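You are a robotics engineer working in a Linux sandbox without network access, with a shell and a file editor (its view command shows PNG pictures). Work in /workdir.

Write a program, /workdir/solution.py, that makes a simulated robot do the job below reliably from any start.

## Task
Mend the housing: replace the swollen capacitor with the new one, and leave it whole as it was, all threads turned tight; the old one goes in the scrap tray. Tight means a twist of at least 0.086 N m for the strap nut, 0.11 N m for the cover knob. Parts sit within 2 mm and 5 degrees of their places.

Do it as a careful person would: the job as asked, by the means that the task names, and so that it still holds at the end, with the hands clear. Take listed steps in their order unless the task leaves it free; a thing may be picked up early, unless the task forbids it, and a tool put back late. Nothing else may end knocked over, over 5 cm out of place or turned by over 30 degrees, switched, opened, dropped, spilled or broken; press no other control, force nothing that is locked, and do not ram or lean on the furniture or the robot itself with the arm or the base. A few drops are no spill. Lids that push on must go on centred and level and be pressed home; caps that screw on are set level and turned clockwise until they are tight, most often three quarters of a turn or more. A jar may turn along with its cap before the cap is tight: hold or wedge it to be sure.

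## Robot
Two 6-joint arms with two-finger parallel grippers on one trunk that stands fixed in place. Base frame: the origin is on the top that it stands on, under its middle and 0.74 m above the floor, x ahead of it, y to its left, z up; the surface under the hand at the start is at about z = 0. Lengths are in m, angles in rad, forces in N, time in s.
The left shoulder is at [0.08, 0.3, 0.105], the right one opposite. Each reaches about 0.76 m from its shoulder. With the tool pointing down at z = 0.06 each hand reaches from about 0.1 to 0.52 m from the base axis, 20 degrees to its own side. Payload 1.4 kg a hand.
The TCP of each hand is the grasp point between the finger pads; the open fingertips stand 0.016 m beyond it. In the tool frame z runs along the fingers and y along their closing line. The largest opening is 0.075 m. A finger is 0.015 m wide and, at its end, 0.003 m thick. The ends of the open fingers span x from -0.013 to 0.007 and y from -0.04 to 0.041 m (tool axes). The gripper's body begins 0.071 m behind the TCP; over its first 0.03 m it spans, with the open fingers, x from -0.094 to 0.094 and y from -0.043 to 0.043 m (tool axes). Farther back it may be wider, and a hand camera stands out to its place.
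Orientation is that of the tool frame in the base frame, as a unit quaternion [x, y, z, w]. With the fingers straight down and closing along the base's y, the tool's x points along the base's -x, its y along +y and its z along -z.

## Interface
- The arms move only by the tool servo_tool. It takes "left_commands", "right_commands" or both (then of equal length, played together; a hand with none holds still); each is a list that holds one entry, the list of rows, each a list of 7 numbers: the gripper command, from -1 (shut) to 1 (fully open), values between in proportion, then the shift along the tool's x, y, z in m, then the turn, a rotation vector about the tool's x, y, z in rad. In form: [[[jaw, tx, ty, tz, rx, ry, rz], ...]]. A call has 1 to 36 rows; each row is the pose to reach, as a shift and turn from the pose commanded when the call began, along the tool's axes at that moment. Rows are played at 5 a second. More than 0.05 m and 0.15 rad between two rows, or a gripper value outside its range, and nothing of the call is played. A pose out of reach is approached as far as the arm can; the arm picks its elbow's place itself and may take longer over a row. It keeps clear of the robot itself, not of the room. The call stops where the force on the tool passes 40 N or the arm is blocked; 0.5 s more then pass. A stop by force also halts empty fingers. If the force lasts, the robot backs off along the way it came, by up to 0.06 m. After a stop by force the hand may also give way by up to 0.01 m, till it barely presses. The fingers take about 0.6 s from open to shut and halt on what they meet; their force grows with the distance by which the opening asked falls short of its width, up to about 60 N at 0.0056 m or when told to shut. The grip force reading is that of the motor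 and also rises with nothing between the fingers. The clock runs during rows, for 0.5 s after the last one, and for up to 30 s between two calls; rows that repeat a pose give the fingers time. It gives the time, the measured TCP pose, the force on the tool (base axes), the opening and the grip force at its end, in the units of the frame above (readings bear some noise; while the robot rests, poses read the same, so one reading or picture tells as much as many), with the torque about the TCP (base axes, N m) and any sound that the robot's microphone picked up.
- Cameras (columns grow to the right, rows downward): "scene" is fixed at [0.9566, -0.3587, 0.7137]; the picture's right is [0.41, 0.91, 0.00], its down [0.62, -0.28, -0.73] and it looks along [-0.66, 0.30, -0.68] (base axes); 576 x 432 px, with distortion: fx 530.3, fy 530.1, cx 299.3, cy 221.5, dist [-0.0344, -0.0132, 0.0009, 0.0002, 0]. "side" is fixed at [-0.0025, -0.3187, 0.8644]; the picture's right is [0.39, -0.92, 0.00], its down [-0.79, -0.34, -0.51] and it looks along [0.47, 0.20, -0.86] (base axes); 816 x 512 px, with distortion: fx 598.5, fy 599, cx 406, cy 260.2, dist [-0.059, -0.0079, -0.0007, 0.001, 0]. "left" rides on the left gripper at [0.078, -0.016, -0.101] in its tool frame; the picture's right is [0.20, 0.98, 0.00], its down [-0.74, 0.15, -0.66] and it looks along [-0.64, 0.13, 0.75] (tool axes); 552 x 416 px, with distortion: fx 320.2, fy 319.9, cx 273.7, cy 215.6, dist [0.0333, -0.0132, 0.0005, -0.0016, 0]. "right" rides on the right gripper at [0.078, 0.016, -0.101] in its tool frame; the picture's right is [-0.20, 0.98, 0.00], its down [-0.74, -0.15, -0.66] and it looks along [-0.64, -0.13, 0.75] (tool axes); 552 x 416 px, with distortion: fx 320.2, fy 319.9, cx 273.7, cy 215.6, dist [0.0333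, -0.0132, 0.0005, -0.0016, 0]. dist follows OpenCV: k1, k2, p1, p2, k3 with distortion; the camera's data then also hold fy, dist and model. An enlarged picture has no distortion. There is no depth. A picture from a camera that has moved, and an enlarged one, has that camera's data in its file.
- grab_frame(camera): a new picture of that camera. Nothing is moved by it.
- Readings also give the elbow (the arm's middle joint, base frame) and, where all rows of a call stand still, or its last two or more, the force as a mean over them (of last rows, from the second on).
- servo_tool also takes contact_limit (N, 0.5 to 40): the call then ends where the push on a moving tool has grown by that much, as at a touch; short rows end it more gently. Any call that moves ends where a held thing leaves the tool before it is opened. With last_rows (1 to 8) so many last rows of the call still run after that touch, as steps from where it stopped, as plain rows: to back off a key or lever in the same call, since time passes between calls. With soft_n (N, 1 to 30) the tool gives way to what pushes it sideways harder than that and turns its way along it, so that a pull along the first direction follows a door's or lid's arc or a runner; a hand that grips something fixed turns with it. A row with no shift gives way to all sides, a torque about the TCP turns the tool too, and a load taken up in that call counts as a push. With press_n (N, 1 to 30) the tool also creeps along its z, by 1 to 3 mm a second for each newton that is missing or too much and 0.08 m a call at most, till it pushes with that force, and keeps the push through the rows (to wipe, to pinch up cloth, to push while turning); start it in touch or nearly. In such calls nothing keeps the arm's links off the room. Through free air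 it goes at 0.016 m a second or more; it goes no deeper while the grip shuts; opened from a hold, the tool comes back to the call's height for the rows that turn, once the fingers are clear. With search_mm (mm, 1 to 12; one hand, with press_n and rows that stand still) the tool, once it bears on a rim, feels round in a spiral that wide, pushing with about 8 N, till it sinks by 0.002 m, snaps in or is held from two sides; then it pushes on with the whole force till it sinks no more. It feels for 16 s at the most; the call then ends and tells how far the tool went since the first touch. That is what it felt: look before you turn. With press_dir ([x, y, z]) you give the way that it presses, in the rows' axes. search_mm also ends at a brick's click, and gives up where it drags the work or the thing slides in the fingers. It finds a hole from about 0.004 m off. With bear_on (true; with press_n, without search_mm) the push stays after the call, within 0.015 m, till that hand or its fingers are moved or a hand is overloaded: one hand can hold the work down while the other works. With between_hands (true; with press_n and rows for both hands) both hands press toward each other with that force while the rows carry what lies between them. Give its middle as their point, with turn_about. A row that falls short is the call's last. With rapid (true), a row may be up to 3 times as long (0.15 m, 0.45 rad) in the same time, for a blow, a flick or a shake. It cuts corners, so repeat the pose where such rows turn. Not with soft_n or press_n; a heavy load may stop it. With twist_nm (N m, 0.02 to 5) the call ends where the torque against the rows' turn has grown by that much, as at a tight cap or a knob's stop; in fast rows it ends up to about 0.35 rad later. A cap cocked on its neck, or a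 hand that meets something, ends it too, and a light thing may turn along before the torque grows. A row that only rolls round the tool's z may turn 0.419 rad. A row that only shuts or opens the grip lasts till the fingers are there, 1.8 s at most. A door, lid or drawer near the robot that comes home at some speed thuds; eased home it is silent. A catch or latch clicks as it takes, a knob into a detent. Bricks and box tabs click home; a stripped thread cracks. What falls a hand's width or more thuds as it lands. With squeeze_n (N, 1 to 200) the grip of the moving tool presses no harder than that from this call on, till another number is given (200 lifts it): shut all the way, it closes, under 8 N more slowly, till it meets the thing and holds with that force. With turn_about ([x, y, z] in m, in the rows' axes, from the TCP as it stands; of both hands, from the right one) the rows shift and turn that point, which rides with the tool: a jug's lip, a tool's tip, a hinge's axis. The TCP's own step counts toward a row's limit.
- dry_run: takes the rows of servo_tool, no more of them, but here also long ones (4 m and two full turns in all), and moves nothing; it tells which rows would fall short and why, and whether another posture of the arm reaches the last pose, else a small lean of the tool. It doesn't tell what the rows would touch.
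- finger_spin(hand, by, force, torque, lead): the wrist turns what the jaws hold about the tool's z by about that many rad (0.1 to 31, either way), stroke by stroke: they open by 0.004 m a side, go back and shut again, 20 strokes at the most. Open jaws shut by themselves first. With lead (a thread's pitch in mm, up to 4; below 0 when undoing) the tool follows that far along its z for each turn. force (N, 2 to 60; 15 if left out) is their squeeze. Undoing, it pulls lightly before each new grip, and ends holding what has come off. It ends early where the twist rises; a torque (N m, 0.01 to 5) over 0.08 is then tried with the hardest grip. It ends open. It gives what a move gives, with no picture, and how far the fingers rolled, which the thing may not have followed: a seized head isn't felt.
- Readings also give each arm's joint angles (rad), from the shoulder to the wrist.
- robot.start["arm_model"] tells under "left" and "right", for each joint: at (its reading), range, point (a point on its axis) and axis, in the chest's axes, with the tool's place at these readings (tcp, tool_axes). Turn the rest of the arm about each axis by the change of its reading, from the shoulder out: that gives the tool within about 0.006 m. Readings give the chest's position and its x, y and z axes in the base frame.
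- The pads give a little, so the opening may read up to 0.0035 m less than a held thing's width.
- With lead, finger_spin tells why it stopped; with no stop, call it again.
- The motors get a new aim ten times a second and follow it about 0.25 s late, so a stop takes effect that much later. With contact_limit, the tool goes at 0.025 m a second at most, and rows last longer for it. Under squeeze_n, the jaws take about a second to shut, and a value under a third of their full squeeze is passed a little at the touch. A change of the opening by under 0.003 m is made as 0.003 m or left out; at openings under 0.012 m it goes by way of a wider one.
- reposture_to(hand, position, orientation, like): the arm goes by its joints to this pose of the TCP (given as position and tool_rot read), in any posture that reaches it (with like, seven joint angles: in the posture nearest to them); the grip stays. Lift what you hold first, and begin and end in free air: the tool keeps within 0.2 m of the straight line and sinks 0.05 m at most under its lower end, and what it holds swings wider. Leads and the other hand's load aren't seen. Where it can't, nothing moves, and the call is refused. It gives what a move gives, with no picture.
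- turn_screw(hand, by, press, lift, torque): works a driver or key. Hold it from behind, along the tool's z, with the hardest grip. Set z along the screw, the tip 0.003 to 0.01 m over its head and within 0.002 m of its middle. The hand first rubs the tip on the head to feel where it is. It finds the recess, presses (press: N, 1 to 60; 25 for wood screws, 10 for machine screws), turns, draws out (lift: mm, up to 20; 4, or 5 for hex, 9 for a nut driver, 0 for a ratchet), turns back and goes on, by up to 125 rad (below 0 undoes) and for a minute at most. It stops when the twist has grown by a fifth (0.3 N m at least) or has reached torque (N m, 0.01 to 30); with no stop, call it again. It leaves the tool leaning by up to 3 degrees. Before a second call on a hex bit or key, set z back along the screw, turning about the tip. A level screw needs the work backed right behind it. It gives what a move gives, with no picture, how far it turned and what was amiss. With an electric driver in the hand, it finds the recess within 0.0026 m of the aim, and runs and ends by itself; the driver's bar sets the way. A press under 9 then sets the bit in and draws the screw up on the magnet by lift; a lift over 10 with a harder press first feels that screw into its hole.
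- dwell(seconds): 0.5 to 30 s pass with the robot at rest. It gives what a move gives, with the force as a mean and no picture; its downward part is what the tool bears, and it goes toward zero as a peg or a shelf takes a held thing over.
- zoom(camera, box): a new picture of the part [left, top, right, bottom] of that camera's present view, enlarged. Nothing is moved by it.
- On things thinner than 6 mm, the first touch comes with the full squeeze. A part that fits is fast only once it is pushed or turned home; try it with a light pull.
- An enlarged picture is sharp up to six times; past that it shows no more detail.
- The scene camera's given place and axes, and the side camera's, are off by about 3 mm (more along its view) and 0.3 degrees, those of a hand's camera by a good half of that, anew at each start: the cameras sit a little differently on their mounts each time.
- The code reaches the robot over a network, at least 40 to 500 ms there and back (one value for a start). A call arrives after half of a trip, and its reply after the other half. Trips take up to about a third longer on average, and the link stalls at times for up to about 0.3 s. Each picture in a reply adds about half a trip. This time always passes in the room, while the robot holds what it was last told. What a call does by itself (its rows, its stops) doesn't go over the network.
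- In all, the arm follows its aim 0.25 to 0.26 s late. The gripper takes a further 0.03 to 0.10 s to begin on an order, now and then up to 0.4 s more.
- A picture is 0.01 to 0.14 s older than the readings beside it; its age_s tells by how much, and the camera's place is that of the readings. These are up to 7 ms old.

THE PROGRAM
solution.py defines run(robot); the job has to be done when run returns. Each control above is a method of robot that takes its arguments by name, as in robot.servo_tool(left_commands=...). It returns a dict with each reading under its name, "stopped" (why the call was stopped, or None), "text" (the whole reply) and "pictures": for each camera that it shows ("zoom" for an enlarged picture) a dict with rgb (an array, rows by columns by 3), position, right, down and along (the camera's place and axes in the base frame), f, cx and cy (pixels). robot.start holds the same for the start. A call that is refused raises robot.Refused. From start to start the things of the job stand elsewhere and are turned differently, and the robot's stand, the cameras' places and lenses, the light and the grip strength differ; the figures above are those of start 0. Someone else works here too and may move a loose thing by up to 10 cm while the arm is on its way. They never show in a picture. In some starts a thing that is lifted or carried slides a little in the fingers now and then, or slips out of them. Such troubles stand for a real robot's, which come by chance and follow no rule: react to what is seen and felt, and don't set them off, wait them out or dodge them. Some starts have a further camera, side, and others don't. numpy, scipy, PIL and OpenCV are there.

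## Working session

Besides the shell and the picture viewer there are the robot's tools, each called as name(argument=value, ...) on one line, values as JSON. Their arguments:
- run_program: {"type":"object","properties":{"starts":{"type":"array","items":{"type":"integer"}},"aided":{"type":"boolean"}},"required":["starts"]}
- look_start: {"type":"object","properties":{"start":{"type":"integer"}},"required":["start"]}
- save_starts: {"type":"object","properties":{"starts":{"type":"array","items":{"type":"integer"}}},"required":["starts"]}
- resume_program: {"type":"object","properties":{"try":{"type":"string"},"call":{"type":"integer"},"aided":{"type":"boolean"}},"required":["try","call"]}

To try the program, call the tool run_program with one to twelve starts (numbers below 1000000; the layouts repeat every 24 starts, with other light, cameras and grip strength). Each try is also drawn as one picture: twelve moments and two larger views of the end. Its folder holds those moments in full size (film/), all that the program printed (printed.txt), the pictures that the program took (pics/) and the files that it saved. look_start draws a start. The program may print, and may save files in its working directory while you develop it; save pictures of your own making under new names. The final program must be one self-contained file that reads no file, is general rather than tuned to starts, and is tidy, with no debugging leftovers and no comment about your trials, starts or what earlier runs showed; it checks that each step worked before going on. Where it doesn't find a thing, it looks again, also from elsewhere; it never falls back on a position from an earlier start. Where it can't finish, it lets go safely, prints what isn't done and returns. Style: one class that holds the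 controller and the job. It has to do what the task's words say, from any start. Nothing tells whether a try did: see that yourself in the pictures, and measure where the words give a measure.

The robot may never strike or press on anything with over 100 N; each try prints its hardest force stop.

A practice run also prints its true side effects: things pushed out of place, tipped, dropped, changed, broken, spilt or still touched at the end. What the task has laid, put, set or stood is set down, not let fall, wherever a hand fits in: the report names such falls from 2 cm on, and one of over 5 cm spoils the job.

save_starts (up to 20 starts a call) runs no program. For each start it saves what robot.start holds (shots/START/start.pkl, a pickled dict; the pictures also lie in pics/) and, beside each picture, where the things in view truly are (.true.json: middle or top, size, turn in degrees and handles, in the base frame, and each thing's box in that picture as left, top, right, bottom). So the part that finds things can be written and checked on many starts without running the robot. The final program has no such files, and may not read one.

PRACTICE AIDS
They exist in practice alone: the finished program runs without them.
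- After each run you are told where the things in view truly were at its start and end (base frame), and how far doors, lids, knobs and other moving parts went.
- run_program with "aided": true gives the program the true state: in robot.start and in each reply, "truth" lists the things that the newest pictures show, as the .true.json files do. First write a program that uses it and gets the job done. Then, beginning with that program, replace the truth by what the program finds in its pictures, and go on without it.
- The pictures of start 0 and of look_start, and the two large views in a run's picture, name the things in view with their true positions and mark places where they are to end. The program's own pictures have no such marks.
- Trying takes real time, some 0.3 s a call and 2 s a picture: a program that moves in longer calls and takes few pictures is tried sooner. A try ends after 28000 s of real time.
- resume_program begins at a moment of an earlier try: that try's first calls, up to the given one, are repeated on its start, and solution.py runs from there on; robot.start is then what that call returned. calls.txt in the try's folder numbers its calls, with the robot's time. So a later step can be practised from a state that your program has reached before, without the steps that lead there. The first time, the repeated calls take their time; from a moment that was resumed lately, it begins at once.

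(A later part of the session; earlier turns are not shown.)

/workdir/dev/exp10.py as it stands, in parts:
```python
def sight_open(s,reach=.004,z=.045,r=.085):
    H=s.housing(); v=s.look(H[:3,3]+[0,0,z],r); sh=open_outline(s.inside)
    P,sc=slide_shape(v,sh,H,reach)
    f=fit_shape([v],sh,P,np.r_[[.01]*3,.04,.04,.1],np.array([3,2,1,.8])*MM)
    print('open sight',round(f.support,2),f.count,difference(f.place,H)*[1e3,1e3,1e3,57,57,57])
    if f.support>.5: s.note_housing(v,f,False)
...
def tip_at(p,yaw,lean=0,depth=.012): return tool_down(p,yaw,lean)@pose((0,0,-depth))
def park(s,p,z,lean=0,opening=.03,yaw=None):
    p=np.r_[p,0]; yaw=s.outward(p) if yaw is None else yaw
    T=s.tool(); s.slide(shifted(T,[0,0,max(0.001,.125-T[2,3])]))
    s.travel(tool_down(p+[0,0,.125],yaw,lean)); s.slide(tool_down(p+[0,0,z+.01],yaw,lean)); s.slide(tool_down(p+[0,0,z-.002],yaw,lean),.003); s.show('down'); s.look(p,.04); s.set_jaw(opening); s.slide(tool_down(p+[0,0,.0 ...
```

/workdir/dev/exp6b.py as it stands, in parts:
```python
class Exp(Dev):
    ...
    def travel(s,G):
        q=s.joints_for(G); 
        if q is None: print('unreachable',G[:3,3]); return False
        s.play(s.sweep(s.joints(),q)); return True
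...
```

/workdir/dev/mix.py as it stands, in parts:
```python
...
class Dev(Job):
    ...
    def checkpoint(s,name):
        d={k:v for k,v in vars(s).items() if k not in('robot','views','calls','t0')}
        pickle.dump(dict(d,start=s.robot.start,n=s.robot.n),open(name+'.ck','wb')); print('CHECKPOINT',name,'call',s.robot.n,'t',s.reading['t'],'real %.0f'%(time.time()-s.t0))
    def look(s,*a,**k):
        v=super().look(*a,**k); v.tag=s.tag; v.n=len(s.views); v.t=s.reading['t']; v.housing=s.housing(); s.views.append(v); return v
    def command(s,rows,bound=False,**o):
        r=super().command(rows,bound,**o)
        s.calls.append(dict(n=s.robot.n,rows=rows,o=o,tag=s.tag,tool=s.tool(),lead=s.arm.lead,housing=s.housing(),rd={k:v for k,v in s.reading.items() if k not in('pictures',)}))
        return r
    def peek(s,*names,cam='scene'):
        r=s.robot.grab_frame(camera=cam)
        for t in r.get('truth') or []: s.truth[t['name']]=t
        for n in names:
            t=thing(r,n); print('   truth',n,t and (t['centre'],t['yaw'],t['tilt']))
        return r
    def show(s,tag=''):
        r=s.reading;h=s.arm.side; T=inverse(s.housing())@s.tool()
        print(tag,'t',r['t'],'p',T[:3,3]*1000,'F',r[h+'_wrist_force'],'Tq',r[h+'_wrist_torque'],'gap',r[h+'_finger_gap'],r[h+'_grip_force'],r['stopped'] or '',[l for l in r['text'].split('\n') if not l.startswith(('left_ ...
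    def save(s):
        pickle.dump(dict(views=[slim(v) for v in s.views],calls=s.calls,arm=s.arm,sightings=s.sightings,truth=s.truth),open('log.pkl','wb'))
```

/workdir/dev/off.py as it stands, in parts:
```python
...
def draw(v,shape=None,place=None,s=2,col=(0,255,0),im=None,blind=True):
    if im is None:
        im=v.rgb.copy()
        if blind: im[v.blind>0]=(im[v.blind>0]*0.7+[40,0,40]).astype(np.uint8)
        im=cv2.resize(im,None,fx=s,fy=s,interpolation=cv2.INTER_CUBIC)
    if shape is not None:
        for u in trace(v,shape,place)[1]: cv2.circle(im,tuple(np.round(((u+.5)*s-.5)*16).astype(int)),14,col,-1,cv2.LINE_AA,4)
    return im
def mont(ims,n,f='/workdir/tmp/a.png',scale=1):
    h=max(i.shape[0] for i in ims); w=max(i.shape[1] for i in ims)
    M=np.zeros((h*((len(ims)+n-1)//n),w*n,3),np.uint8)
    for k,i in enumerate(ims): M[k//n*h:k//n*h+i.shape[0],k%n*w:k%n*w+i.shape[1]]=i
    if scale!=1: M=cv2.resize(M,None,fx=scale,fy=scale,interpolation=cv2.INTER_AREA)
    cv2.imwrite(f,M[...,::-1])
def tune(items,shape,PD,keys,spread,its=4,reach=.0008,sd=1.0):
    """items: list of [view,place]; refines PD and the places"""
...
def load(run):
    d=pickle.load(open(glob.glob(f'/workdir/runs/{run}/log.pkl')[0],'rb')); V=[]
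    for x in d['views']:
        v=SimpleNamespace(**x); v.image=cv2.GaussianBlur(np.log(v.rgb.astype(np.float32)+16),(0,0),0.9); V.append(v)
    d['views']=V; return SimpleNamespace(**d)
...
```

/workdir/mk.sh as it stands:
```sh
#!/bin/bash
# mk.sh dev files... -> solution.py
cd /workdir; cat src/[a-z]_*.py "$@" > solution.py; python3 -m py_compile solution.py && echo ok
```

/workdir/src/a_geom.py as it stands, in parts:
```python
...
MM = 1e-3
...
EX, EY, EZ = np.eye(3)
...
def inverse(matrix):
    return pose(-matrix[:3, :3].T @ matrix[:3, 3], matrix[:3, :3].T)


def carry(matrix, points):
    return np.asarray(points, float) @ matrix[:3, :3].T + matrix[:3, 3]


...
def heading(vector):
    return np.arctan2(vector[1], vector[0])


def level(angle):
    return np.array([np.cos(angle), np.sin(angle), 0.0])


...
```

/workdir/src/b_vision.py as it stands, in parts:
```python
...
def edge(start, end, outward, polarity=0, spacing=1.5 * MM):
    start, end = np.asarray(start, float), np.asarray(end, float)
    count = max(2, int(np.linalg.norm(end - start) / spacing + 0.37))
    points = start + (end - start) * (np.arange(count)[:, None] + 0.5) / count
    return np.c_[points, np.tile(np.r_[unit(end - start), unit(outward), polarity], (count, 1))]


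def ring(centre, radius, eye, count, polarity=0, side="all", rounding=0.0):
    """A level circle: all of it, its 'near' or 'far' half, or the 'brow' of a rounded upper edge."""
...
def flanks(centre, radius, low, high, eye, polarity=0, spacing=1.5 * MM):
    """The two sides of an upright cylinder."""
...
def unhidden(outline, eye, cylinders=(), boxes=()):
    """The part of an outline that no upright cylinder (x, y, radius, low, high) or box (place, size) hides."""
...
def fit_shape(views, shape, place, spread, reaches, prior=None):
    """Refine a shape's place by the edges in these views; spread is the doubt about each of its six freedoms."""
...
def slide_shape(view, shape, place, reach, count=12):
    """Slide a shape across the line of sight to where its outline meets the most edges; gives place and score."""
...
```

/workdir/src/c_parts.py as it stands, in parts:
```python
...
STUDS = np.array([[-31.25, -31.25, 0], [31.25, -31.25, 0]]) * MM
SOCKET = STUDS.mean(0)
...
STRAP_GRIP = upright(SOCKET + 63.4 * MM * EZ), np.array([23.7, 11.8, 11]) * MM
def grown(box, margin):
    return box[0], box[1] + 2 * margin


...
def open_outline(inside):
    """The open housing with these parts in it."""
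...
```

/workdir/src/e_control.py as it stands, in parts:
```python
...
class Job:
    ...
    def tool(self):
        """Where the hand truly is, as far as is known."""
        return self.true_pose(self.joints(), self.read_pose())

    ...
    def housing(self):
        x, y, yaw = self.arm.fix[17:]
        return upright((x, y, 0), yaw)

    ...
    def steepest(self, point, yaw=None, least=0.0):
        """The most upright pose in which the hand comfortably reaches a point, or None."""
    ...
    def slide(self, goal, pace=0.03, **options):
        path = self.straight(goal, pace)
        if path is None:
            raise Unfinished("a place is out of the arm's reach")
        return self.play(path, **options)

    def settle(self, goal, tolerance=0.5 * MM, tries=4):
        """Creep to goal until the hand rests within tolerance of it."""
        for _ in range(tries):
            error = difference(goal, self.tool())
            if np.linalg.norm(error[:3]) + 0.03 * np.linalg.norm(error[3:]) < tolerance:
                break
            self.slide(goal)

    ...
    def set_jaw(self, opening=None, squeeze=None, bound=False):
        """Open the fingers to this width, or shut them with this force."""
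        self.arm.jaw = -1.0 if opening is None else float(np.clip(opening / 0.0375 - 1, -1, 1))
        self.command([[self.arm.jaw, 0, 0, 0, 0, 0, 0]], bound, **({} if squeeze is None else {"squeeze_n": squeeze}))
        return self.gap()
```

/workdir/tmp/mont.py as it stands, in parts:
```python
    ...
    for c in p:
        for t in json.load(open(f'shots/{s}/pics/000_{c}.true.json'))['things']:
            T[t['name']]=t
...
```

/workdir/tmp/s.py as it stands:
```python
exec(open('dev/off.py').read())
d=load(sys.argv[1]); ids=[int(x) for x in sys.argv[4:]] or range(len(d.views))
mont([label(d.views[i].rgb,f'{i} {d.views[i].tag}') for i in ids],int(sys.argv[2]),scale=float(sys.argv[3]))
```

View /workdir/tmp/a.png

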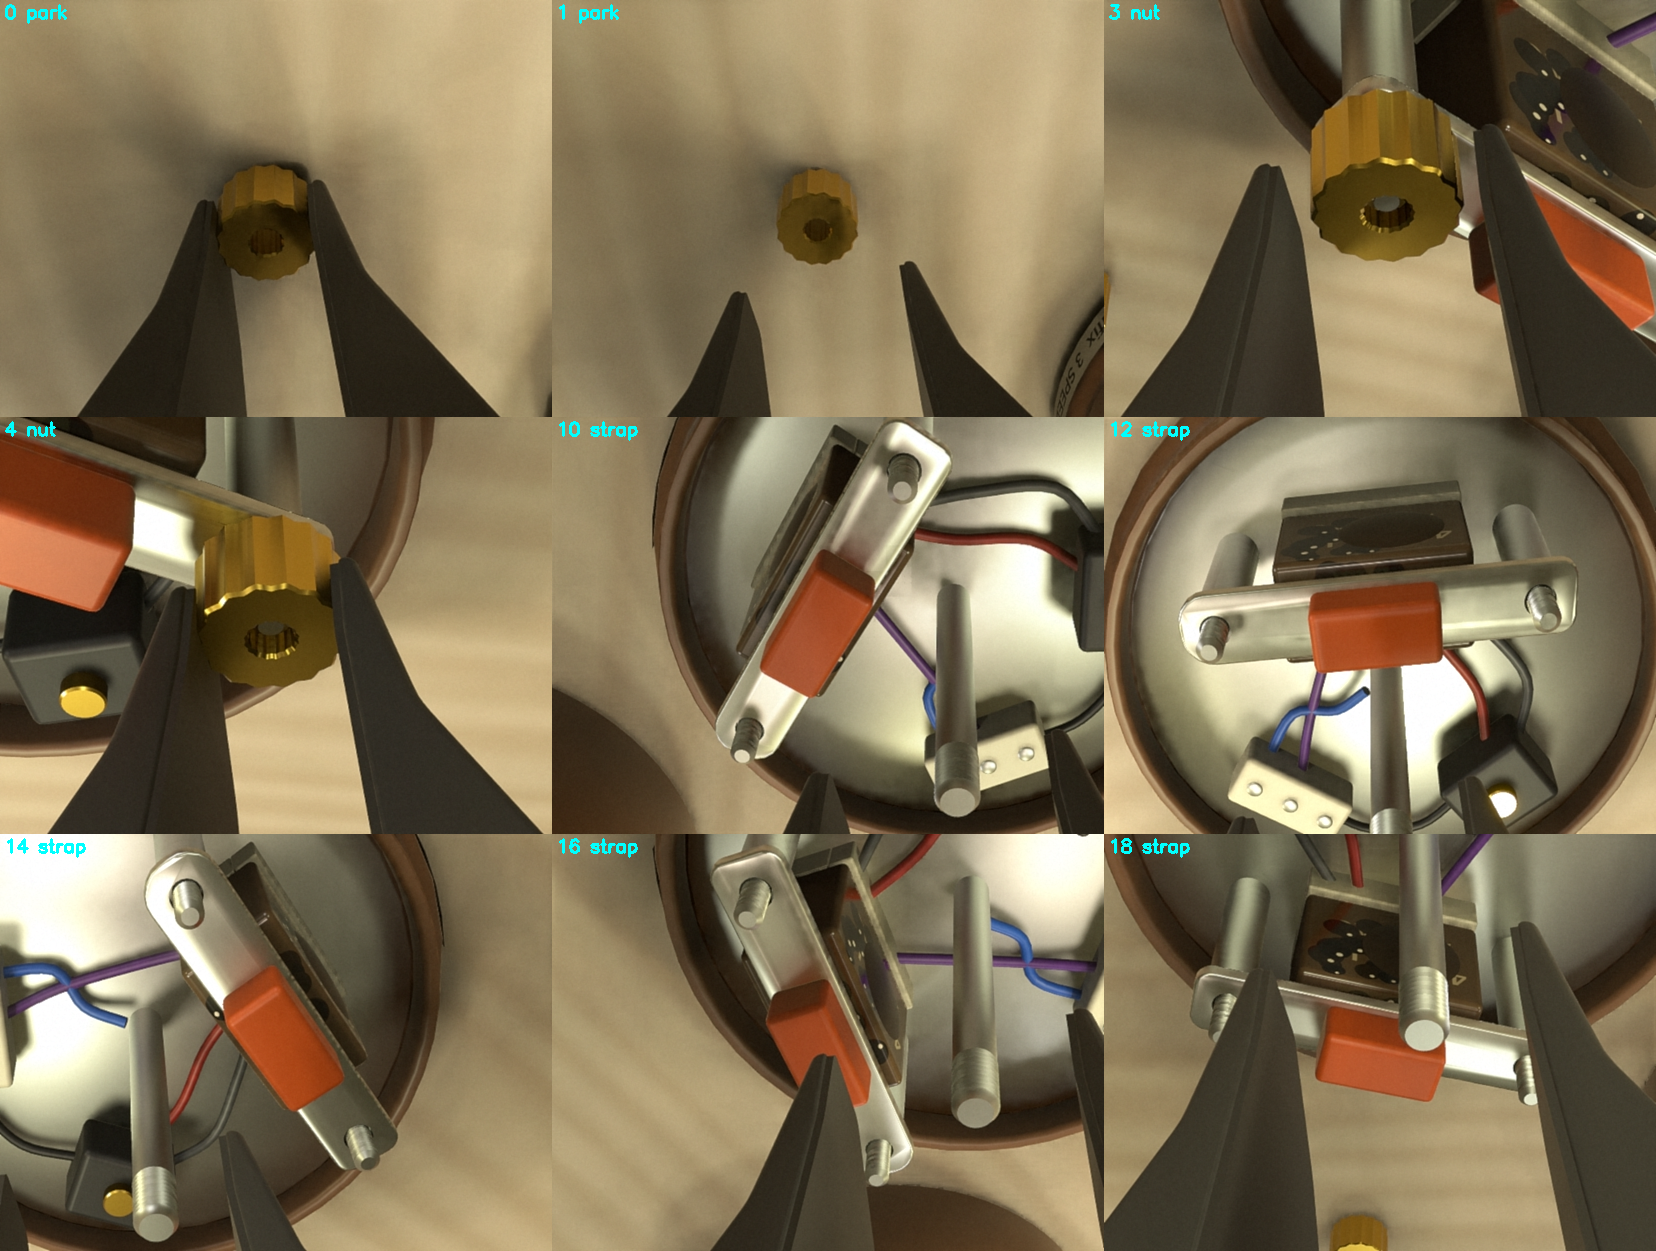

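```bash
cd /workdir
cat > dev/exp14.py <<'E'
def run(robot):
    s=Exp(robot,'022_start16/nonuts')
    try:
        H=s.housing(); yaw=heading(H[:3,1]); s.tag='strap'; s.set_jaw(.032); L=.1
        c=carry(H,SOCKET+[0,0,.064])
        s.travel(tip_at(c+[0,0,.06],yaw,L)); s.sight_open(); s.slide(tip_at(c+[0,0,.02],yaw,L)); s.sight_open(); H=s.housing(); c=carry(H,SOCKET+[0,0,.064]); yaw=heading(H[:3,1])
        s.slide(tip_at(c,yaw,L),.005); s.settle(tip_at(c,yaw,L)); s.look(c,.045); s.set_jaw(squeeze=25); s.show('grip'); s.look(c,.045)
        s.slide(tip_at(c+[0,0,.018],yaw,L),.003); s.show('up'); s.look(c+[0,0,.01],.045); s.peek('capacitor strap','swollen capacitor'); s.checkpoint('strapup')
        s.slide(tip_at(c+[0,0,.045],yaw,L),.01); s.look(c+[0,0,.03],.06)
        park(s,(.25,-.29),.021,L,.04); s.inside.discard('strap'); s.peek('capacitor strap')
        s.checkpoint('nostrap')
        s.tag='cap'; s.set_jaw(.042); c=carry(H,SOCKET+[0,0,.050])
        s.travel(tip_at(c+[0,0,.07],yaw,L)); s.sight_open(); s.look(c,.04); s.slide(tip_at(c+[0,0,.03],yaw,L)); s.sight_open(); H=s.housing(); c=carry(H,SOCKET+[0,0,.050])
        s.slide(tip_at(c+[0,0,.012],yaw,L),.005); s.settle(tip_at(c+[0,0,.012],yaw,L)); s.slide(tip_at(c,yaw,L),.004); s.settle(tip_at(c,yaw,L)); s.show('at'); s.look(c,.04); s.set_jaw(squeeze=40); s.show('grip'); s.checkpoint('capgrip')
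        for k in range(1,14):
            s.command([[-1,0,0,-.002,0,0,0]]*3,True); s.show('pull %d'%k); s.peek('swollen capacitor','brown switch housing',cam='right')
            if (inverse(H)@s.tool())[2,3]>.075: break
        s.look(c,.05)
        s.slide(tip_at(c+[0,0,.04],yaw,L),.005); s.look(c,.06); s.checkpoint('capout')
        s.slide(tip_at(c+[0,0,.055],yaw,L),.005); s.slide(tip_at(c+[0,0,.055]-.05*H[:3,1],yaw,L),.02)
        park(s,(.13,-.075),.049,0,.05); s.inside.discard('capacitor'); s.peek('swollen capacitor'); s.checkpoint('empty'); s.set_jaw(.075)
        for dy in (0,.9,1.9,-.9,-1.9):
            G=s.steepest(H[:3,3]+[0,0,.135]-.025*level(s.az+dy),s.az+dy)
            s.travel(G); s.tag='empty'; s.sight_open(); s.tag='socket'; s.look(carry(H,SOCKET+[0,0,.02]),.03)
    finally: s.save()
E
./mk.sh dev/mix.py dev/exp6b.py dev/exp10.py dev/exp14.py
```

```text
ok
```

resume_program(try="022_start16", call=482, aided=true)

```text
start 16: the program ran to its end; ended at 775 s after 93 calls; force stops 0; side effects: none; picture: runs/023_start16/film.png
truly, at the start (base frame, m): brown switch housing middle [0.376, -0.137, 0.049], turned -17.0 degrees; housing cover middle [0.376, -0.137, 0.052], turned -17.0 degrees; new capacitor middle [0.67, -0.077, 0.021], turned 40.0 degrees; cover knob middle [0.376, -0.137, 0.097], turned -17.0 degrees; scrap top [0.13, -0.075, 0.004], turned -9.0 degrees; switch housing leaflet middle [0.406, 0.135, 0.133], turned 8.0 degrees; scrap tray middle [0.13, -0.075, 0.015], turned -9.0 degrees; spares board middle [0.692, -0.102, 0.01], turned 36.0 degrees
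truly, at the end (base frame, m): brown switch housing middle [0.376, -0.138, 0.049], turned -18.0 degrees; capacitor strap middle [0.25, -0.289, 0.007], turned -88.0 degrees; housing cover middle [0.494, -0.249, 0.036], turned -32.0 degrees; new capacitor middle [0.67, -0.077, 0.021], turned 40.0 degrees; strap nut middle [0.35, -0.289, 0.006], turned 12.0 degrees; strap nut middle [0.311, -0.27, 0.006], turned -37.0 degrees; cover knob middle [0.251, -0.199, 0.009], turned -63.0 degrees; swollen capacitor middle [0.132, -0.078, 0.023], turned -17.0 degrees; scrap top [0.13, -0.075, 0.004], turned -9.0 degrees; switch housing leaflet middle [0.406, 0.135, 0.133], turned 8.0 degrees; scrap tray middle [0.13, -0.075, 0.015], turned -9.0 degrees; spares board middle [0.692, -0.102, 0.01], turned 36.0 degrees
swollen capacitor ([0.366, -0.167, 0.037], -18.0, 0)
   truth brown switch housing ([0.376, -0.138, 0.049], -18.0, 0)
pull 2 t 737.2 p [ -0.3  -33.54  60.43] F [-0.5, -0.9, -1.7] Tq [-0.01, -0.04, -0.01] gap 0.0372 31.4  
   truth swollen capacitor ([0.366, -0.167, 0.037], -18.0, 0)
   truth brown switch housing ([0.376, -0.138, 0.049], -18.0, 0)
pull 3 t 738.4 p [ -0.36 -33.65  60.53] F [-1.0, -0.8, -3.9] Tq [0.01, -0.06, -0.04] gap 0.0372 30.9  
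   truth swollen capacitor ([0.366, -0.167, 0.037], -18.0, 0)
   truth brown switch housing ([0.376, -0.138, 0.049], -18.0, 0)
pull 4 t 739.7 p [ -0.45 -33.67  60.91] F [-2.2, -0.6, -4.1] Tq [-0.05, -0.06, 0.0] gap 0.0372 30.1  
   truth swollen capacitor ([0.366, -0.167, 0.037], -18.0, 0)
   truth brown switch housing ([0.376, -0.138, 0.049], -18.0, 0)
pull 5 t 740.9 p [ -0.63 -33.51  62.5 ] F [-1.5, -0.4, -3.6] Tq [-0.07, -0.05, 0.03] gap 0.0372 31.5  
   truth swollen capacitor ([0.366, -0.167, 0.038], -18.0, 0)
   truth brown switch housing ([0.376, -0.138, 0.049], -18.0, 0)
pull 6 t 742.2 p [ -0.42 -33.66  63.01] F [-0.1, -0.5, -7.4] Tq [-0.02, -0.04, -0.03] gap 0.0372 31.1  
   truth swollen capacitor ([0.366, -0.167, 0.039], -18.0, 0)
   truth brown switch housing ([0.376, -0.138, 0.049], -18.0, 0)
pull 7 t 743.5 p [ -0.73 -34.03  73.38] F [-0.3, -0.7, -1.5] Tq [-0.03, -0.04, -0.01] gap 0.0372 31.1  ['heard: pop']
   truth swollen capacitor ([0.365, -0.168, 0.05], -18.0, 0)
   truth brown switch housing ([0.376, -0.138, 0.049], -18.0, 0)
pull 8 t 744.7 p [ -0.89 -34.17  74.98] F [0.6, 0.2, -0.5] Tq [-0.02, 0.0, -0.03] gap 0.0372 30.8  
   truth swollen capacitor ([0.365, -0.168, 0.051], -18.0, 0)
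   truth brown switch housing ([0.376, -0.138, 0.049], -18.0, 0)
pull 9 t 746.0 p [ -0.49 -34.24  76.57] F [0.1, 0.3, -0.7] Tq [0.0, -0.03, 0.03] gap 0.0372 31.2  
   truth swollen capacitor ([0.365, -0.168, 0.053], -18.0, 0)
   truth brown switch housing ([0.376, -0.138, 0.049], -18.0, 0)
CHECKPOINT capout call 547 t 747.9 real 29
down t 755.8 p [-250.93  -14.74   48.19] F [0.0, -0.6, 2.3] Tq [0.02, 0.0, 0.04] gap 0.0372 31.2  
   truth swollen capacitor ([0.132, -0.078, 0.023], -17.0, 0)
CHECKPOINT empty call 559 t 759.0 real 35
open sight 0.88 487 [-1.38  0.24 -0.04 -0.07  0.19  0.13]
open sight 0.89 510 [ 0.73  0.16  0.4   0.02 -0.16 -0.28]
open sight 0.86 472 [-0.53  0.27  0.14  0.   -0.06 -0.2 ]
open sight 0.9 505 [-1.02 -1.04 -0.49 -0.12  0.15 -0.19]
open sight 0.9 491 [ 0.85 -0.08  0.27  0.24 -0.22 -0.16]
```

```bash
cd /workdir && head -22 runs/023_start16/printed.txt | cut -c1-170; python3 - <<'E'
exec(open('dev/off.py').read())
d=load('023_start16'); print([(i,v.tag) for i,v in enumerate(d.views)])
E
python3 tmp/s.py 023_start16 3 1 3 4 7 9 11 13 17 19 23
```

```text
open sight 0.91 490 [-0.68  0.98  0.34  0.05 -0.05 -0.3 ]
open sight 0.93 412 [ 0.27 -0.02  0.65  0.2  -0.3  -0.38]
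grip t 707.5 p [  0.91 -31.65  78.36] F [0.5, -0.5, 0.6] Tq [0.01, -0.02, -0.02] gap 0.0229 21.5  
up t 709.3 p [  0.31 -32.34  93.85] F [2.6, 0.5, -1.1] Tq [0.04, -0.02, 0.0] gap 0.0229 22.0  
   truth capacitor strap ([0.366, -0.169, 0.077], -18.0, 0)
   truth swollen capacitor ([0.366, -0.168, 0.037], -18.0, 0)
CHECKPOINT strapup call 498 t 709.3 real 7
down t 716.9 p [ -73.07 -182.17   22.22] F [0.2, 0.0, 5.4] Tq [-0.17, 0.02, -0.03] gap 0.0229 21.3  
   truth capacitor strap ([0.25, -0.289, 0.007], -88.0, 0)
CHECKPOINT nostrap call 510 t 720.0 real 13
open sight 0.91 464 [-0.54 -0.38 -0.24  0.08  0.09 -0.38]
open sight 0.91 400 [-0.21 -0.33  0.07  0.29  0.05 -0.32]
at t 733.3 p [ -0.33 -33.18  60.12] F [-3.7, -2.1, -5.2] Tq [0.04, -0.02, 0.03] gap 0.0424 0.0  
grip t 734.8 p [ -0.19 -33.19  60.22] F [-0.2, -1.6, -0.1] Tq [0.03, -0.02, 0.02] gap 0.0372 30.6  
CHECKPOINT capgrip call 526 t 734.8 real 19
pull 1 t 735.9 p [ -0.06 -33.34  60.23] F [-1.3, -1.3, -0.5] Tq [-0.01, -0.04, 0.02] gap 0.0372 30.8  
   truth swollen capacitor ([0.366, -0.167, 0.037], -18.0, 0)
   truth brown switch housing ([0.376, -0.138, 0.049], -18.0, 0)
pull 2 t 737.2 p [ -0.3  -33.54  60.43] F [-0.5, -0.9, -1.7] Tq [-0.01, -0.04, -0.01] gap 0.0372 31.4  
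   truth swollen capacitor ([0.366, -0.167, 0.037], -18.0, 0)
   truth brown switch housing ([0.376, -0.138, 0.049], -18.0, 0)
pull 3 t 738.4 p [ -0.36 -33.65  60.53] F [-1.0, -0.8, -3.9] Tq [0.01, -0.06, -0.04] gap 0.0372 30.9  
[(0, 'strap'), (1, 'strap'), (2, 'strap'), (3, 'strap'), (4, 'strap'), (5, 'strap'), (6, 'strap'), (7, 'strap'), (8, 'cap'), (9, 'cap'), (10, 'cap'), (11, 'cap'), (12, 'cap'), (13, 'cap'), (14, 'cap'), (15, 'cap'), (16, 'empty'), (17, 'socket'), (18, 'empty'), (19, 'socket'), (20, 'empty'), (21, 'socket'), (22, 'empty'), (23, 'socket'), (24, 'empty'), (25, 'socket')]
```

View /workdir/tmp/a.png

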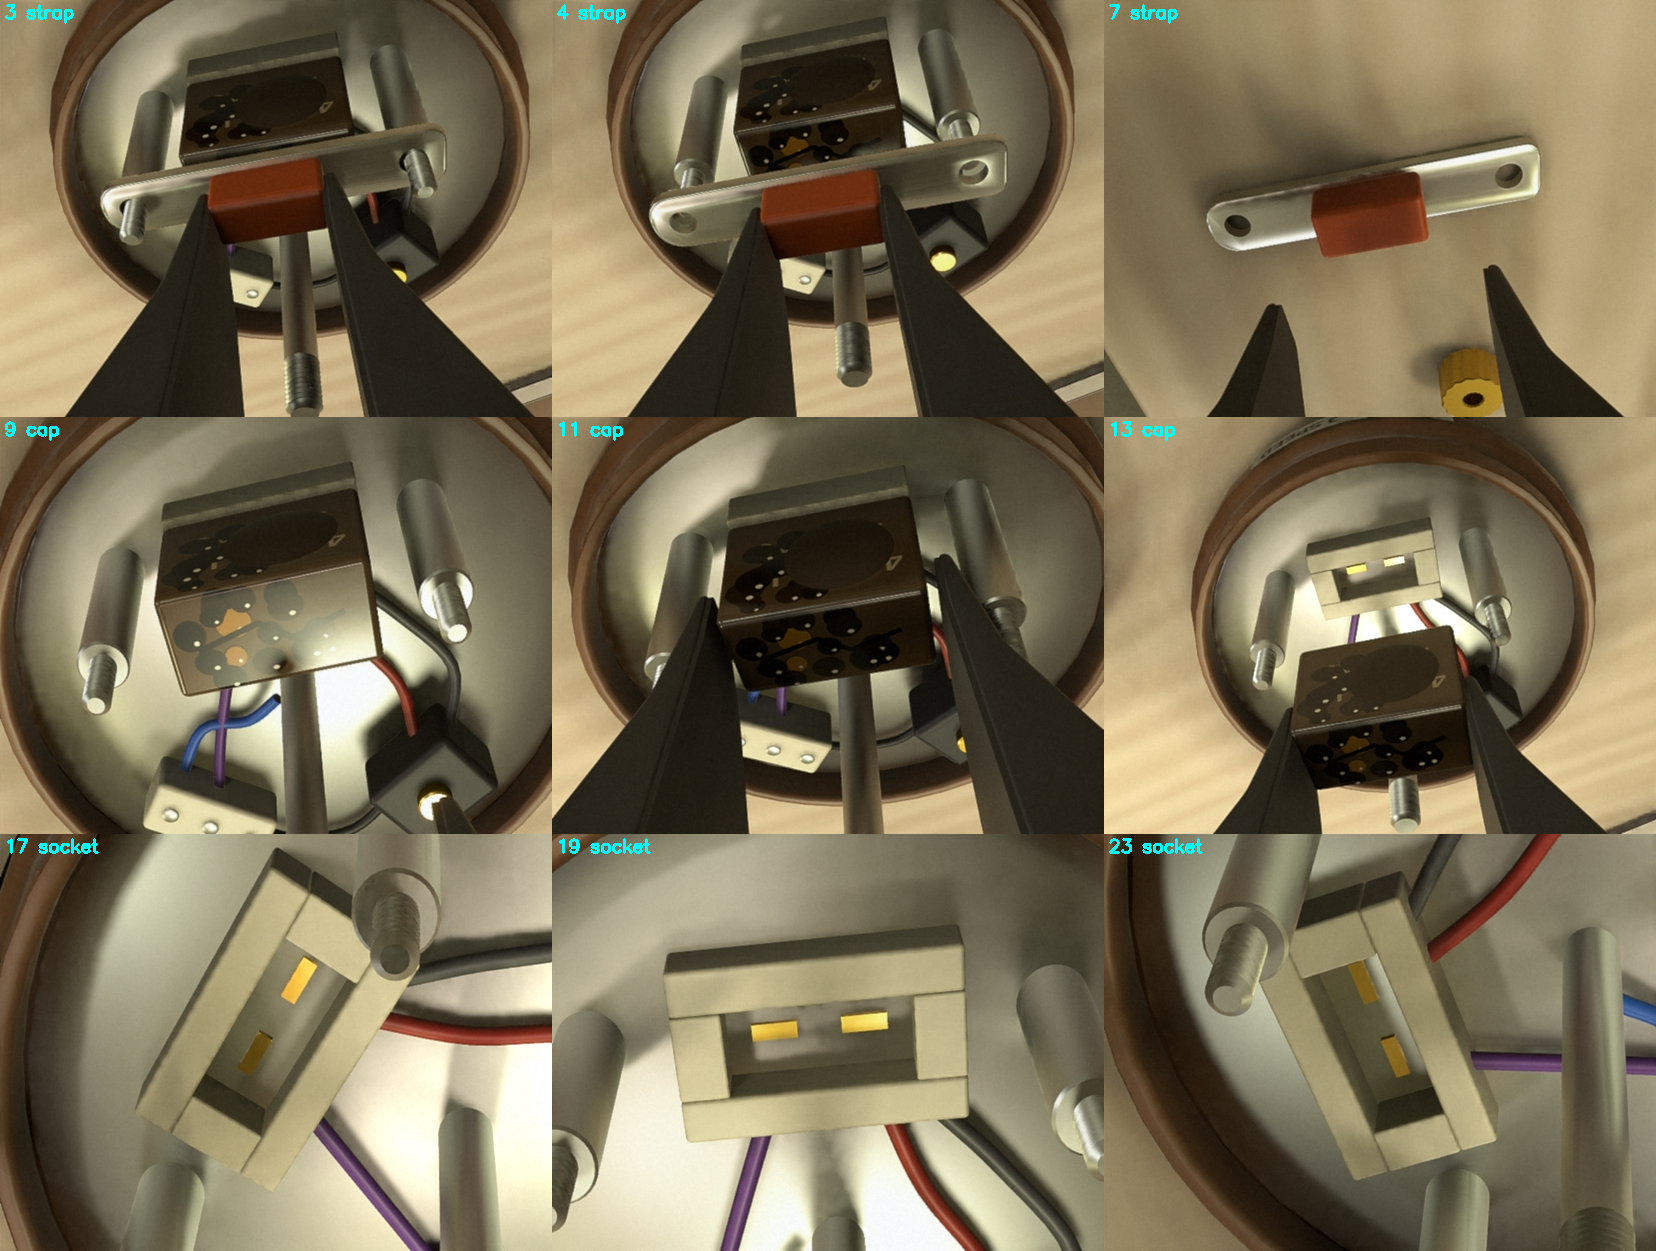

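```bash
cd /workdir
python3 - <<'E'
exec(open('dev/off.py').read())
import os
best=[]
for f in sorted(glob.glob('shots/*/pics/*.true.json')):
    for t in json.load(open(f)) if isinstance(json.load(open(f)),list) else json.load(open(f)).get('things',[]):
        if 'leaflet' in t['name']:
            b=t['box']; best.append(((b[2]-b[0])*(b[3]-b[1]),f,b))
best.sort(reverse=True); print(best[:6])
ims=[]
for a,f,b in [x for x in best if 'side' in x[1]][:2]:
    im=cv2.imread(f.replace('.true.json','.png'))[...,::-1]; b=[max(0,int(x)) for x in b]; ims.append(cv2.resize(im[b[1]:b[3],b[0]:b[2]],None,fx=2,fy=2,interpolation=cv2.INTER_CUBIC))
mont(ims,2)
E
```

```text
Traceback (most recent call last):
  File "<stdin>", line 7, in <module>
KeyError: 'box'
```

```bash
cd /workdir && ls shots/1 shots/1/pics; cat shots/1/pics/*scene.true.json | tr -d ' \n' | cut -c1-1500
```

```text
shots/1:
pics
start.pkl

shots/1/pics:
000_left.json
000_left.png
000_left.true.json
000_right.json
000_right.png
000_right.true.json
000_scene.json
000_scene.png
000_scene.true.json
000_side.json
000_side.png
000_side.true.json
{"time_s":0.0,"things":[{"name":"brownswitchhousing","centre":[0.389,0.142,0.049],"size":[0.14,0.14,0.097],"yaw":165.0,"tilt":0,"foot_top_z":[0.0,0.097],"box":[209,205,287,256]},{"name":"housingcover","centre":[0.389,0.142,0.052],"size":[0.124,0.124,0.072],"yaw":165.0,"tilt":0,"foot_top_z":[0.016,0.088],"box":[209,173,281,247]},{"name":"newcapacitor","centre":[0.177,0.089,0.021],"size":[0.038,0.02,0.037],"yaw":120.0,"tilt":90,"foot_top_z":[0.011,0.031],"box":[184,127,209,150]},{"name":"coverknob","centre":[0.389,0.142,0.097],"size":[0.025,0.025,0.018],"yaw":165.0,"tilt":0,"foot_top_z":[0.088,0.106],"box":[236,185,252,202]},{"name":"scrap","top":[0.641,0.111,0.004],"size":[0.124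,0.104],"yaw":171.0},{"name":"switchhousingleaflet","centre":[0.493,-0.099,0.133],"size":[0.42,0.193,0.265],"yaw":179.0,"tilt":0,"foot_top_z":[0.0,0.265],"box":[23,116,203,451]},{"name":"scraptray","centre":[0.641,0.111,0.015],"size":[0.13,0.11,0.03],"yaw":171.0,"tilt":0,"foot_top_z":[0.0,0.03],"box":[230,308,308,400]},{"name":"sparesboard","centre":[0.187,0.046,0.01],"size":[0.12,0.12,0.02],"yaw":-158.0,"tilt":0,"foot_top_z":[0.0,0.02],"box":[134,118,218,186]}]}
```

```bash
cd /workdir && cat > tmp/i3.py <<'E'
exec(open('dev/off.py').read())
OP=dict(sl=42.1,sw=24.1,sz=25.1,pl=27.1,pw=12.1,sy=-31.25,pz=55.1,rpil=4.8,rs=2.45,rt=1.5,zt=68.1,sx=31.25)
base=open_outline(set())
def rect(c,l,w,pol,inward=1,sp=MM):
    out=[]
    for a,b,la,lb in ((EX,EY,l,w),(EY,EX,w,l)):
        for s in(1,-1): out.append(edge(c+s*b*lb/2-a*(la/2-.0008),c+s*b*lb/2+a*(la/2-.0008),inward*s*b,pol,sp))
    return np.vstack(out)
def sh(eye):
    P={k:v*MM for k,v in OP.items()}; c=np.array([0,P['sy'],P['sz']]); studs=[np.array([k*P['sx'],P['sy'],0]) for k in(1,-1)]
    occ=[(0,0,.0048,.015,.0975)]+[(x,y,.0054,.015,.055) for x,y,_ in STUDS]+[(x,y,.003,.055,.069) for x,y,_ in STUDS]
    so=unhidden(np.vstack([rect(c,P['sl'],P['sw'],0),rect(c,P['pl'],P['pw'],0)]),eye,occ)
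    st=np.vstack([np.vstack([ring(s+EZ*P['pz'],P['rpil'],eye,24,0,'near'),flanks(s,P['rs'],.058,.065,eye,0,MM),ring(s+EZ*P['zt'],P['rt'],eye,12)]) for s in studs])
    return np.vstack([base(eye),so,unhidden(st,eye,occ[:1])])
I=[]
d=load('023_start16')
for v in d.views:
    if v.tag in('empty','socket'):
        H=v.housing; p,_=slide_shape(v,base,H,.003); f=fit_shape([v],base,p,np.r_[[.005]*3,.01,.01,.01],np.array([2,1,1])*MM,H); I.append([v,f.place])
K=list(OP)
tune(I,sh,OP,K,np.r_[[.01]*3,.04,.04,.04],its=4,reach=.002,sd=2)
tune(I,sh,OP,K,np.r_[[.01]*3,.04,.04,.04],its=3,reach=.0008,sd=1)
ims=[draw(I[k][0],sh,I[k][1],1.2) for k in (2,3,7)]
OP=dict(l=74.1,w=13.1,z=58.1,rh=3.2,sx=31.25,zt=68.1,rt=1.5,rs=2.45)
base=open_outline({'strap','capacitor'})
def sh(eye):
    P={k:v*MM for k,v in OP.items()}; c=SOCKET+EZ*P['z']; studs=[SOCKET+k*P['sx']*EX for k in(1,-1)]
    occ=[(0,0,.0048,.015,.0975)]+[(x,y,.003,.055,.069) for x,y,_ in STUDS]
    so=[edge(c+s*EY*P['w']/2-.032*EX,c+s*EY*P['w']/2+.032*EX,s*EY) for s in(1,-1)]+[edge(c+s*EX*P['l']/2-.003*EY,c+s*EX*P['l']/2+.003*EY,s*EX,0,MM) for s in(1,-1)]+[ring(s+EZ*P['z'],P['rh'],eye,16) for s in studs]
    st=np.vstack([np.vstack([flanks(s,P['rs'],.059,.065,eye,0,MM),ring(s+EZ*P['zt'],P['rt'],eye,12)]) for s in studs])
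    return np.vstack([base(eye),unhidden(np.vstack(so),eye,occ,[grown(STRAP_GRIP,.0005)]),unhidden(st,eye,occ[:1])])
I=[]
for v in load('022_start16').views:
    if v.tag=='strap':
        H=v.housing; p,_=slide_shape(v,base,H,.003); f=fit_shape([v],base,p,np.r_[[.005]*3,.01,.01,.01],np.array([2,1,1])*MM,H); I.append([v,f.place])
K=list(OP)
tune(I,sh,OP,K,np.r_[[.01]*3,.04,.04,.04],its=4,reach=.002,sd=2)
tune(I,sh,OP,K,np.r_[[.01]*3,.04,.04,.04],its=3,reach=.0008,sd=1)
mont(ims+[draw(I[k][0],sh,I[k][1],1.2) for k in (1,3,5)],3)
E
python3 tmp/i3.py | cut -c1-220
```

```text
median gap 0.187 {'sl': 42.34, 'sw': 23.77, 'sz': 24.86, 'pl': 25.9, 'pw': 11.69, 'sy': -31.25, 'pz': 55.33, 'rpil': 4.83, 'rs': 2.5, 'rt': 1.48, 'zt': 67.96, 'sx': 31.26}
median gap 0.168 {'sl': 42.8, 'sw': 23.41, 'sz': 24.42, 'pl': 25.44, 'pw': 11.26, 'sy': -31.28, 'pz': 55.33, 'rpil': 4.8, 'rs': 2.52, 'rt': 1.47, 'zt': 67.91, 'sx': 31.27}
median gap 0.162 {'sl': 43.14, 'sw': 23.06, 'sz': 24.05, 'pl': 25.13, 'pw': 10.99, 'sy': -31.28, 'pz': 55.28, 'rpil': 4.75, 'rs': 2.52, 'rt': 1.48, 'zt': 67.88, 'sx': 31.28}
median gap 0.130 {'sl': 43.14, 'sw': 22.76, 'sz': 23.85, 'pl': 25.0, 'pw': 10.96, 'sy': -31.27, 'pz': 55.29, 'rpil': 4.74, 'rs': 2.53, 'rt': 1.48, 'zt': 67.88, 'sx': 31.29}
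sd {'sl': 0.1, 'sw': 0.06, 'sz': 0.07, 'pl': 0.06, 'pw': 0.03, 'sy': 0.02, 'pz': 0.19, 'rpil': 0.08, 'rs': 0.03, 'rt': 0.03, 'zt': 0.1, 'sx': 0.03}
median gap 0.114 {'sl': 43.09, 'sw': 22.38, 'sz': 23.74, 'pl': 24.95, 'pw': 10.95, 'sy': -31.24, 'pz': 55.31, 'rpil': 4.71, 'rs': 2.53, 'rt': 1.48, 'zt': 67.9, 'sx': 31.29}
median gap 0.098 {'sl': 43.09, 'sw': 22.15, 'sz': 23.7, 'pl': 24.94, 'pw': 10.94, 'sy': -31.22, 'pz': 55.3, 'rpil': 4.67, 'rs': 2.53, 'rt': 1.48, 'zt': 67.91, 'sx': 31.28}
median gap 0.081 {'sl': 43.09, 'sw': 22.08, 'sz': 23.7, 'pl': 24.95, 'pw': 10.94, 'sy': -31.2, 'pz': 55.25, 'rpil': 4.62, 'rs': 2.53, 'rt': 1.48, 'zt': 67.91, 'sx': 31.28}
sd {'sl': 0.09, 'sw': 0.03, 'sz': 0.05, 'pl': 0.05, 'pw': 0.03, 'sy': 0.02, 'pz': 0.17, 'rpil': 0.07, 'rs': 0.02, 'rt': 0.03, 'zt': 0.09, 'sx': 0.03}
median gap 0.139 {'l': 74.34, 'w': 13.52, 'z': 57.98, 'rh': 3.06, 'sx': 31.24, 'zt': 67.97, 'rt': 1.51, 'rs': 2.5}
median gap 0.128 {'l': 74.56, 'w': 13.77, 'z': 57.86, 'rh': 2.98, 'sx': 31.26, 'zt': 67.92, 'rt': 1.5, 'rs': 2.52}
median gap 0.121 {'l': 75.1, 'w': 13.93, 'z': 57.65, 'rh': 3.2, 'sx': 31.26, 'zt': 67.91, 'rt': 1.5, 'rs': 2.53}
median gap 0.119 {'l': 75.49, 'w': 14.03, 'z': 57.56, 'rh': 3.02, 'sx': 31.27, 'zt': 67.9, 'rt': 1.5, 'rs': 2.53}
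sd {'l': 0.14, 'w': 0.04, 'z': 0.06, 'rh': 0.04, 'sx': 0.03, 'zt': 0.09, 'rt': 0.03, 'rs': 0.03}
median gap 0.100 {'l': 75.67, 'w': 14.06, 'z': 57.54, 'rh': 2.94, 'sx': 31.27, 'zt': 67.86, 'rt': 1.49, 'rs': 2.54}
median gap 0.098 {'l': 75.78, 'w': 14.08, 'z': 57.52, 'rh': 3.02, 'sx': 31.26, 'zt': 67.86, 'rt': 1.49, 'rs': 2.54}
median gap 0.098 {'l': 75.84, 'w': 14.09, 'z': 57.54, 'rh': 2.95, 'sx': 31.27, 'zt': 67.85, 'rt': 1.49, 'rs': 2.54}
sd {'l': 0.08, 'w': 0.03, 'z': 0.06, 'rh': 0.04, 'sx': 0.03, 'zt': 0.08, 'rt': 0.03, 'rs': 0.03}
```

View /workdir/tmp/a.png

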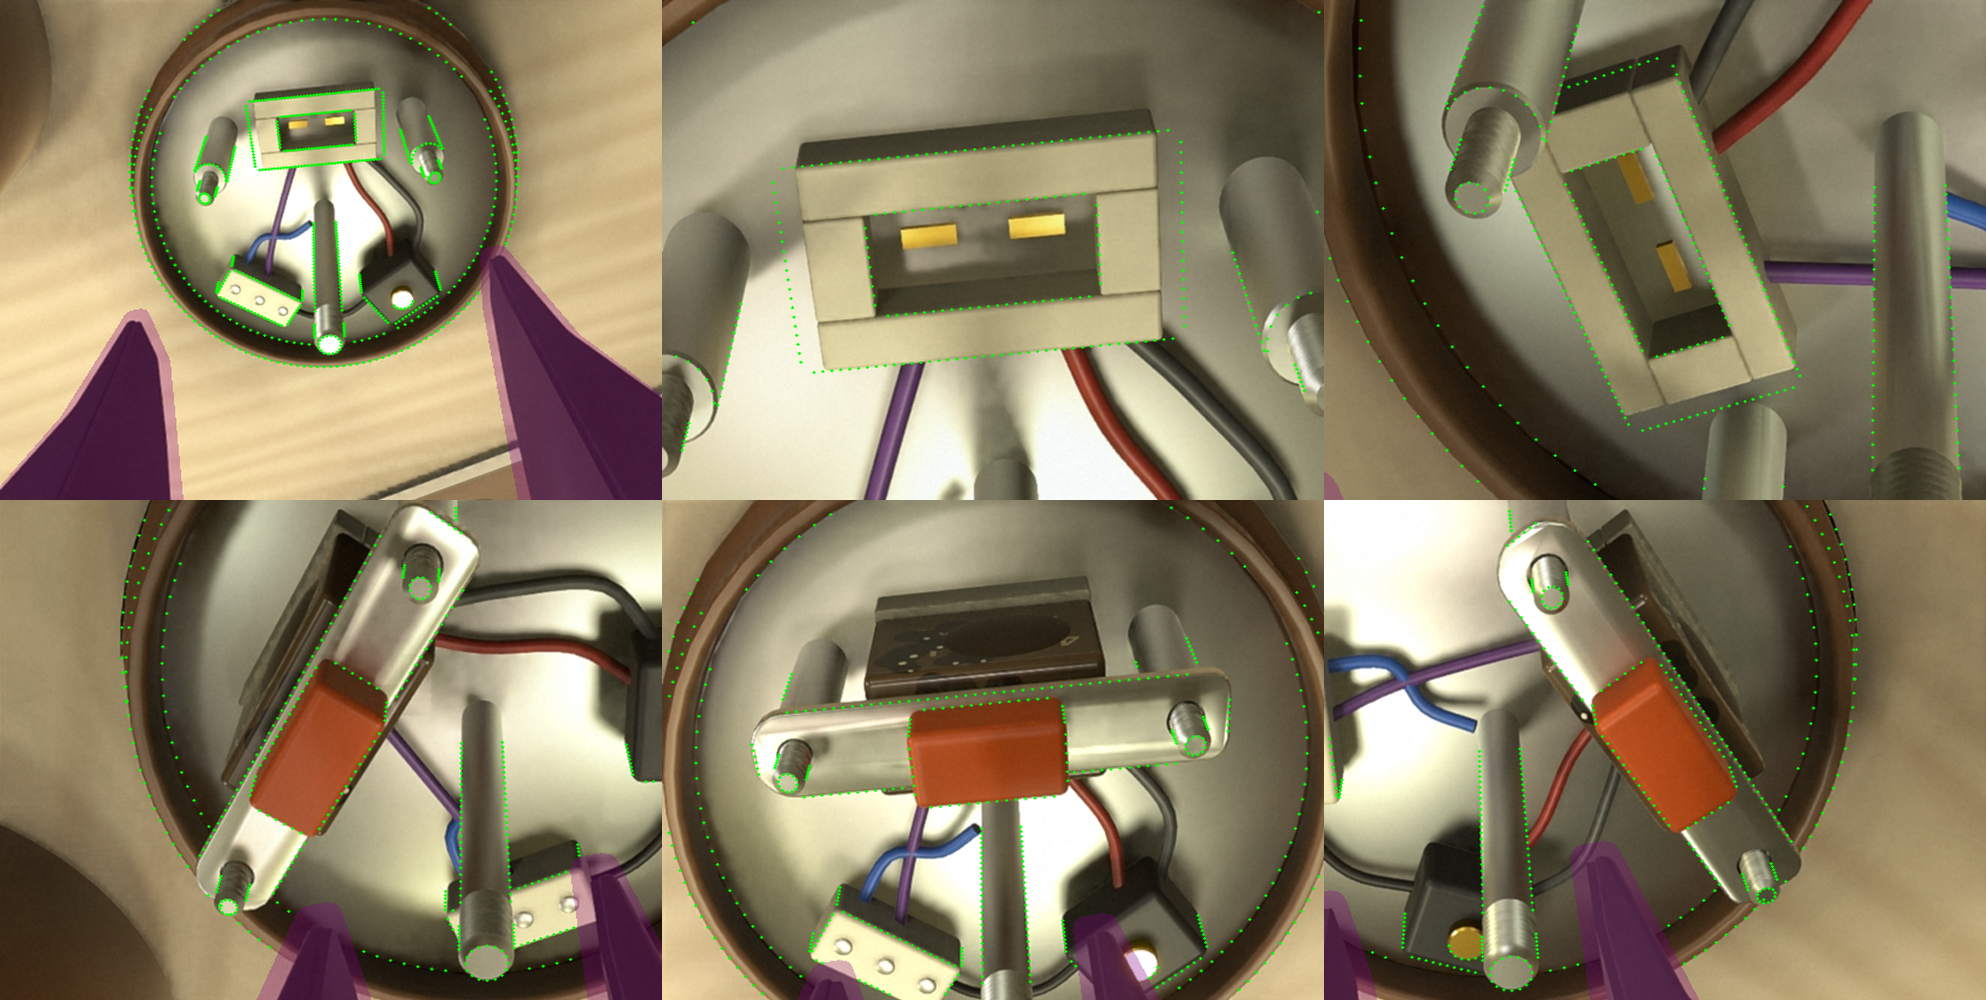

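```bash
cd /workdir
cat > dev/exp15.py <<'E'
def extra(r): return [l for l in r['text'].split('\n') if not l.startswith(('left_','right_','chest','t:','right joints','left joints'))]
def run(robot):
    s=Exp(robot,'023_start16/capout')
    try:
        r=s.robot.zoom(camera='side',box=[200,0,600,260]); cv2.imwrite('leaf.png',r['pictures']['zoom']['rgb'][...,::-1])
        H=s.housing(); yaw=heading(H[:3,1]); L=.1; s.tag='ins'
        for dx,dy,mode in ((0,0,'plain'),(1.2,0,'plain'),(0,1.2,'plain'),(0,-2,'search'),(1.5,1.5,'search'),(-1.5,0,'search')):
            c=carry(H,SOCKET+[dx*MM,dy*MM-.0008,.048])
            s.slide(tip_at(c+[0,0,.009],yaw,L),.005); s.settle(tip_at(c+[0,0,.009],yaw,L),tries=3); s.show('over %g %g %s'%(dx,dy,mode)); s.peek('swollen capacitor',cam='right')
            if mode=='plain':
                s.slide(tip_at(c+[0,0,0],yaw,L),.002,bound=True); s.show(' down')
                s.slide(tip_at(c+[0,0,-.012],yaw,L),.002,bound=True); s.show(' push')
            else:
                d=(s.tool()[:3,:3].T@-EZ).tolist()
                s.command([[-1,0,0,0,0,0,0]]*10,True,press_n=18,search_mm=4,press_dir=d); s.show(' search')
            s.peek('swollen capacitor','brown switch housing',cam='right')
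            s.slide(tip_at(c+[0,0,.02],yaw,L),.003,bound=True); s.show(' out')
    finally: s.save()
E
./mk.sh dev/mix.py dev/exp6b.py dev/exp10.py dev/exp15.py
```

```text
ok
```

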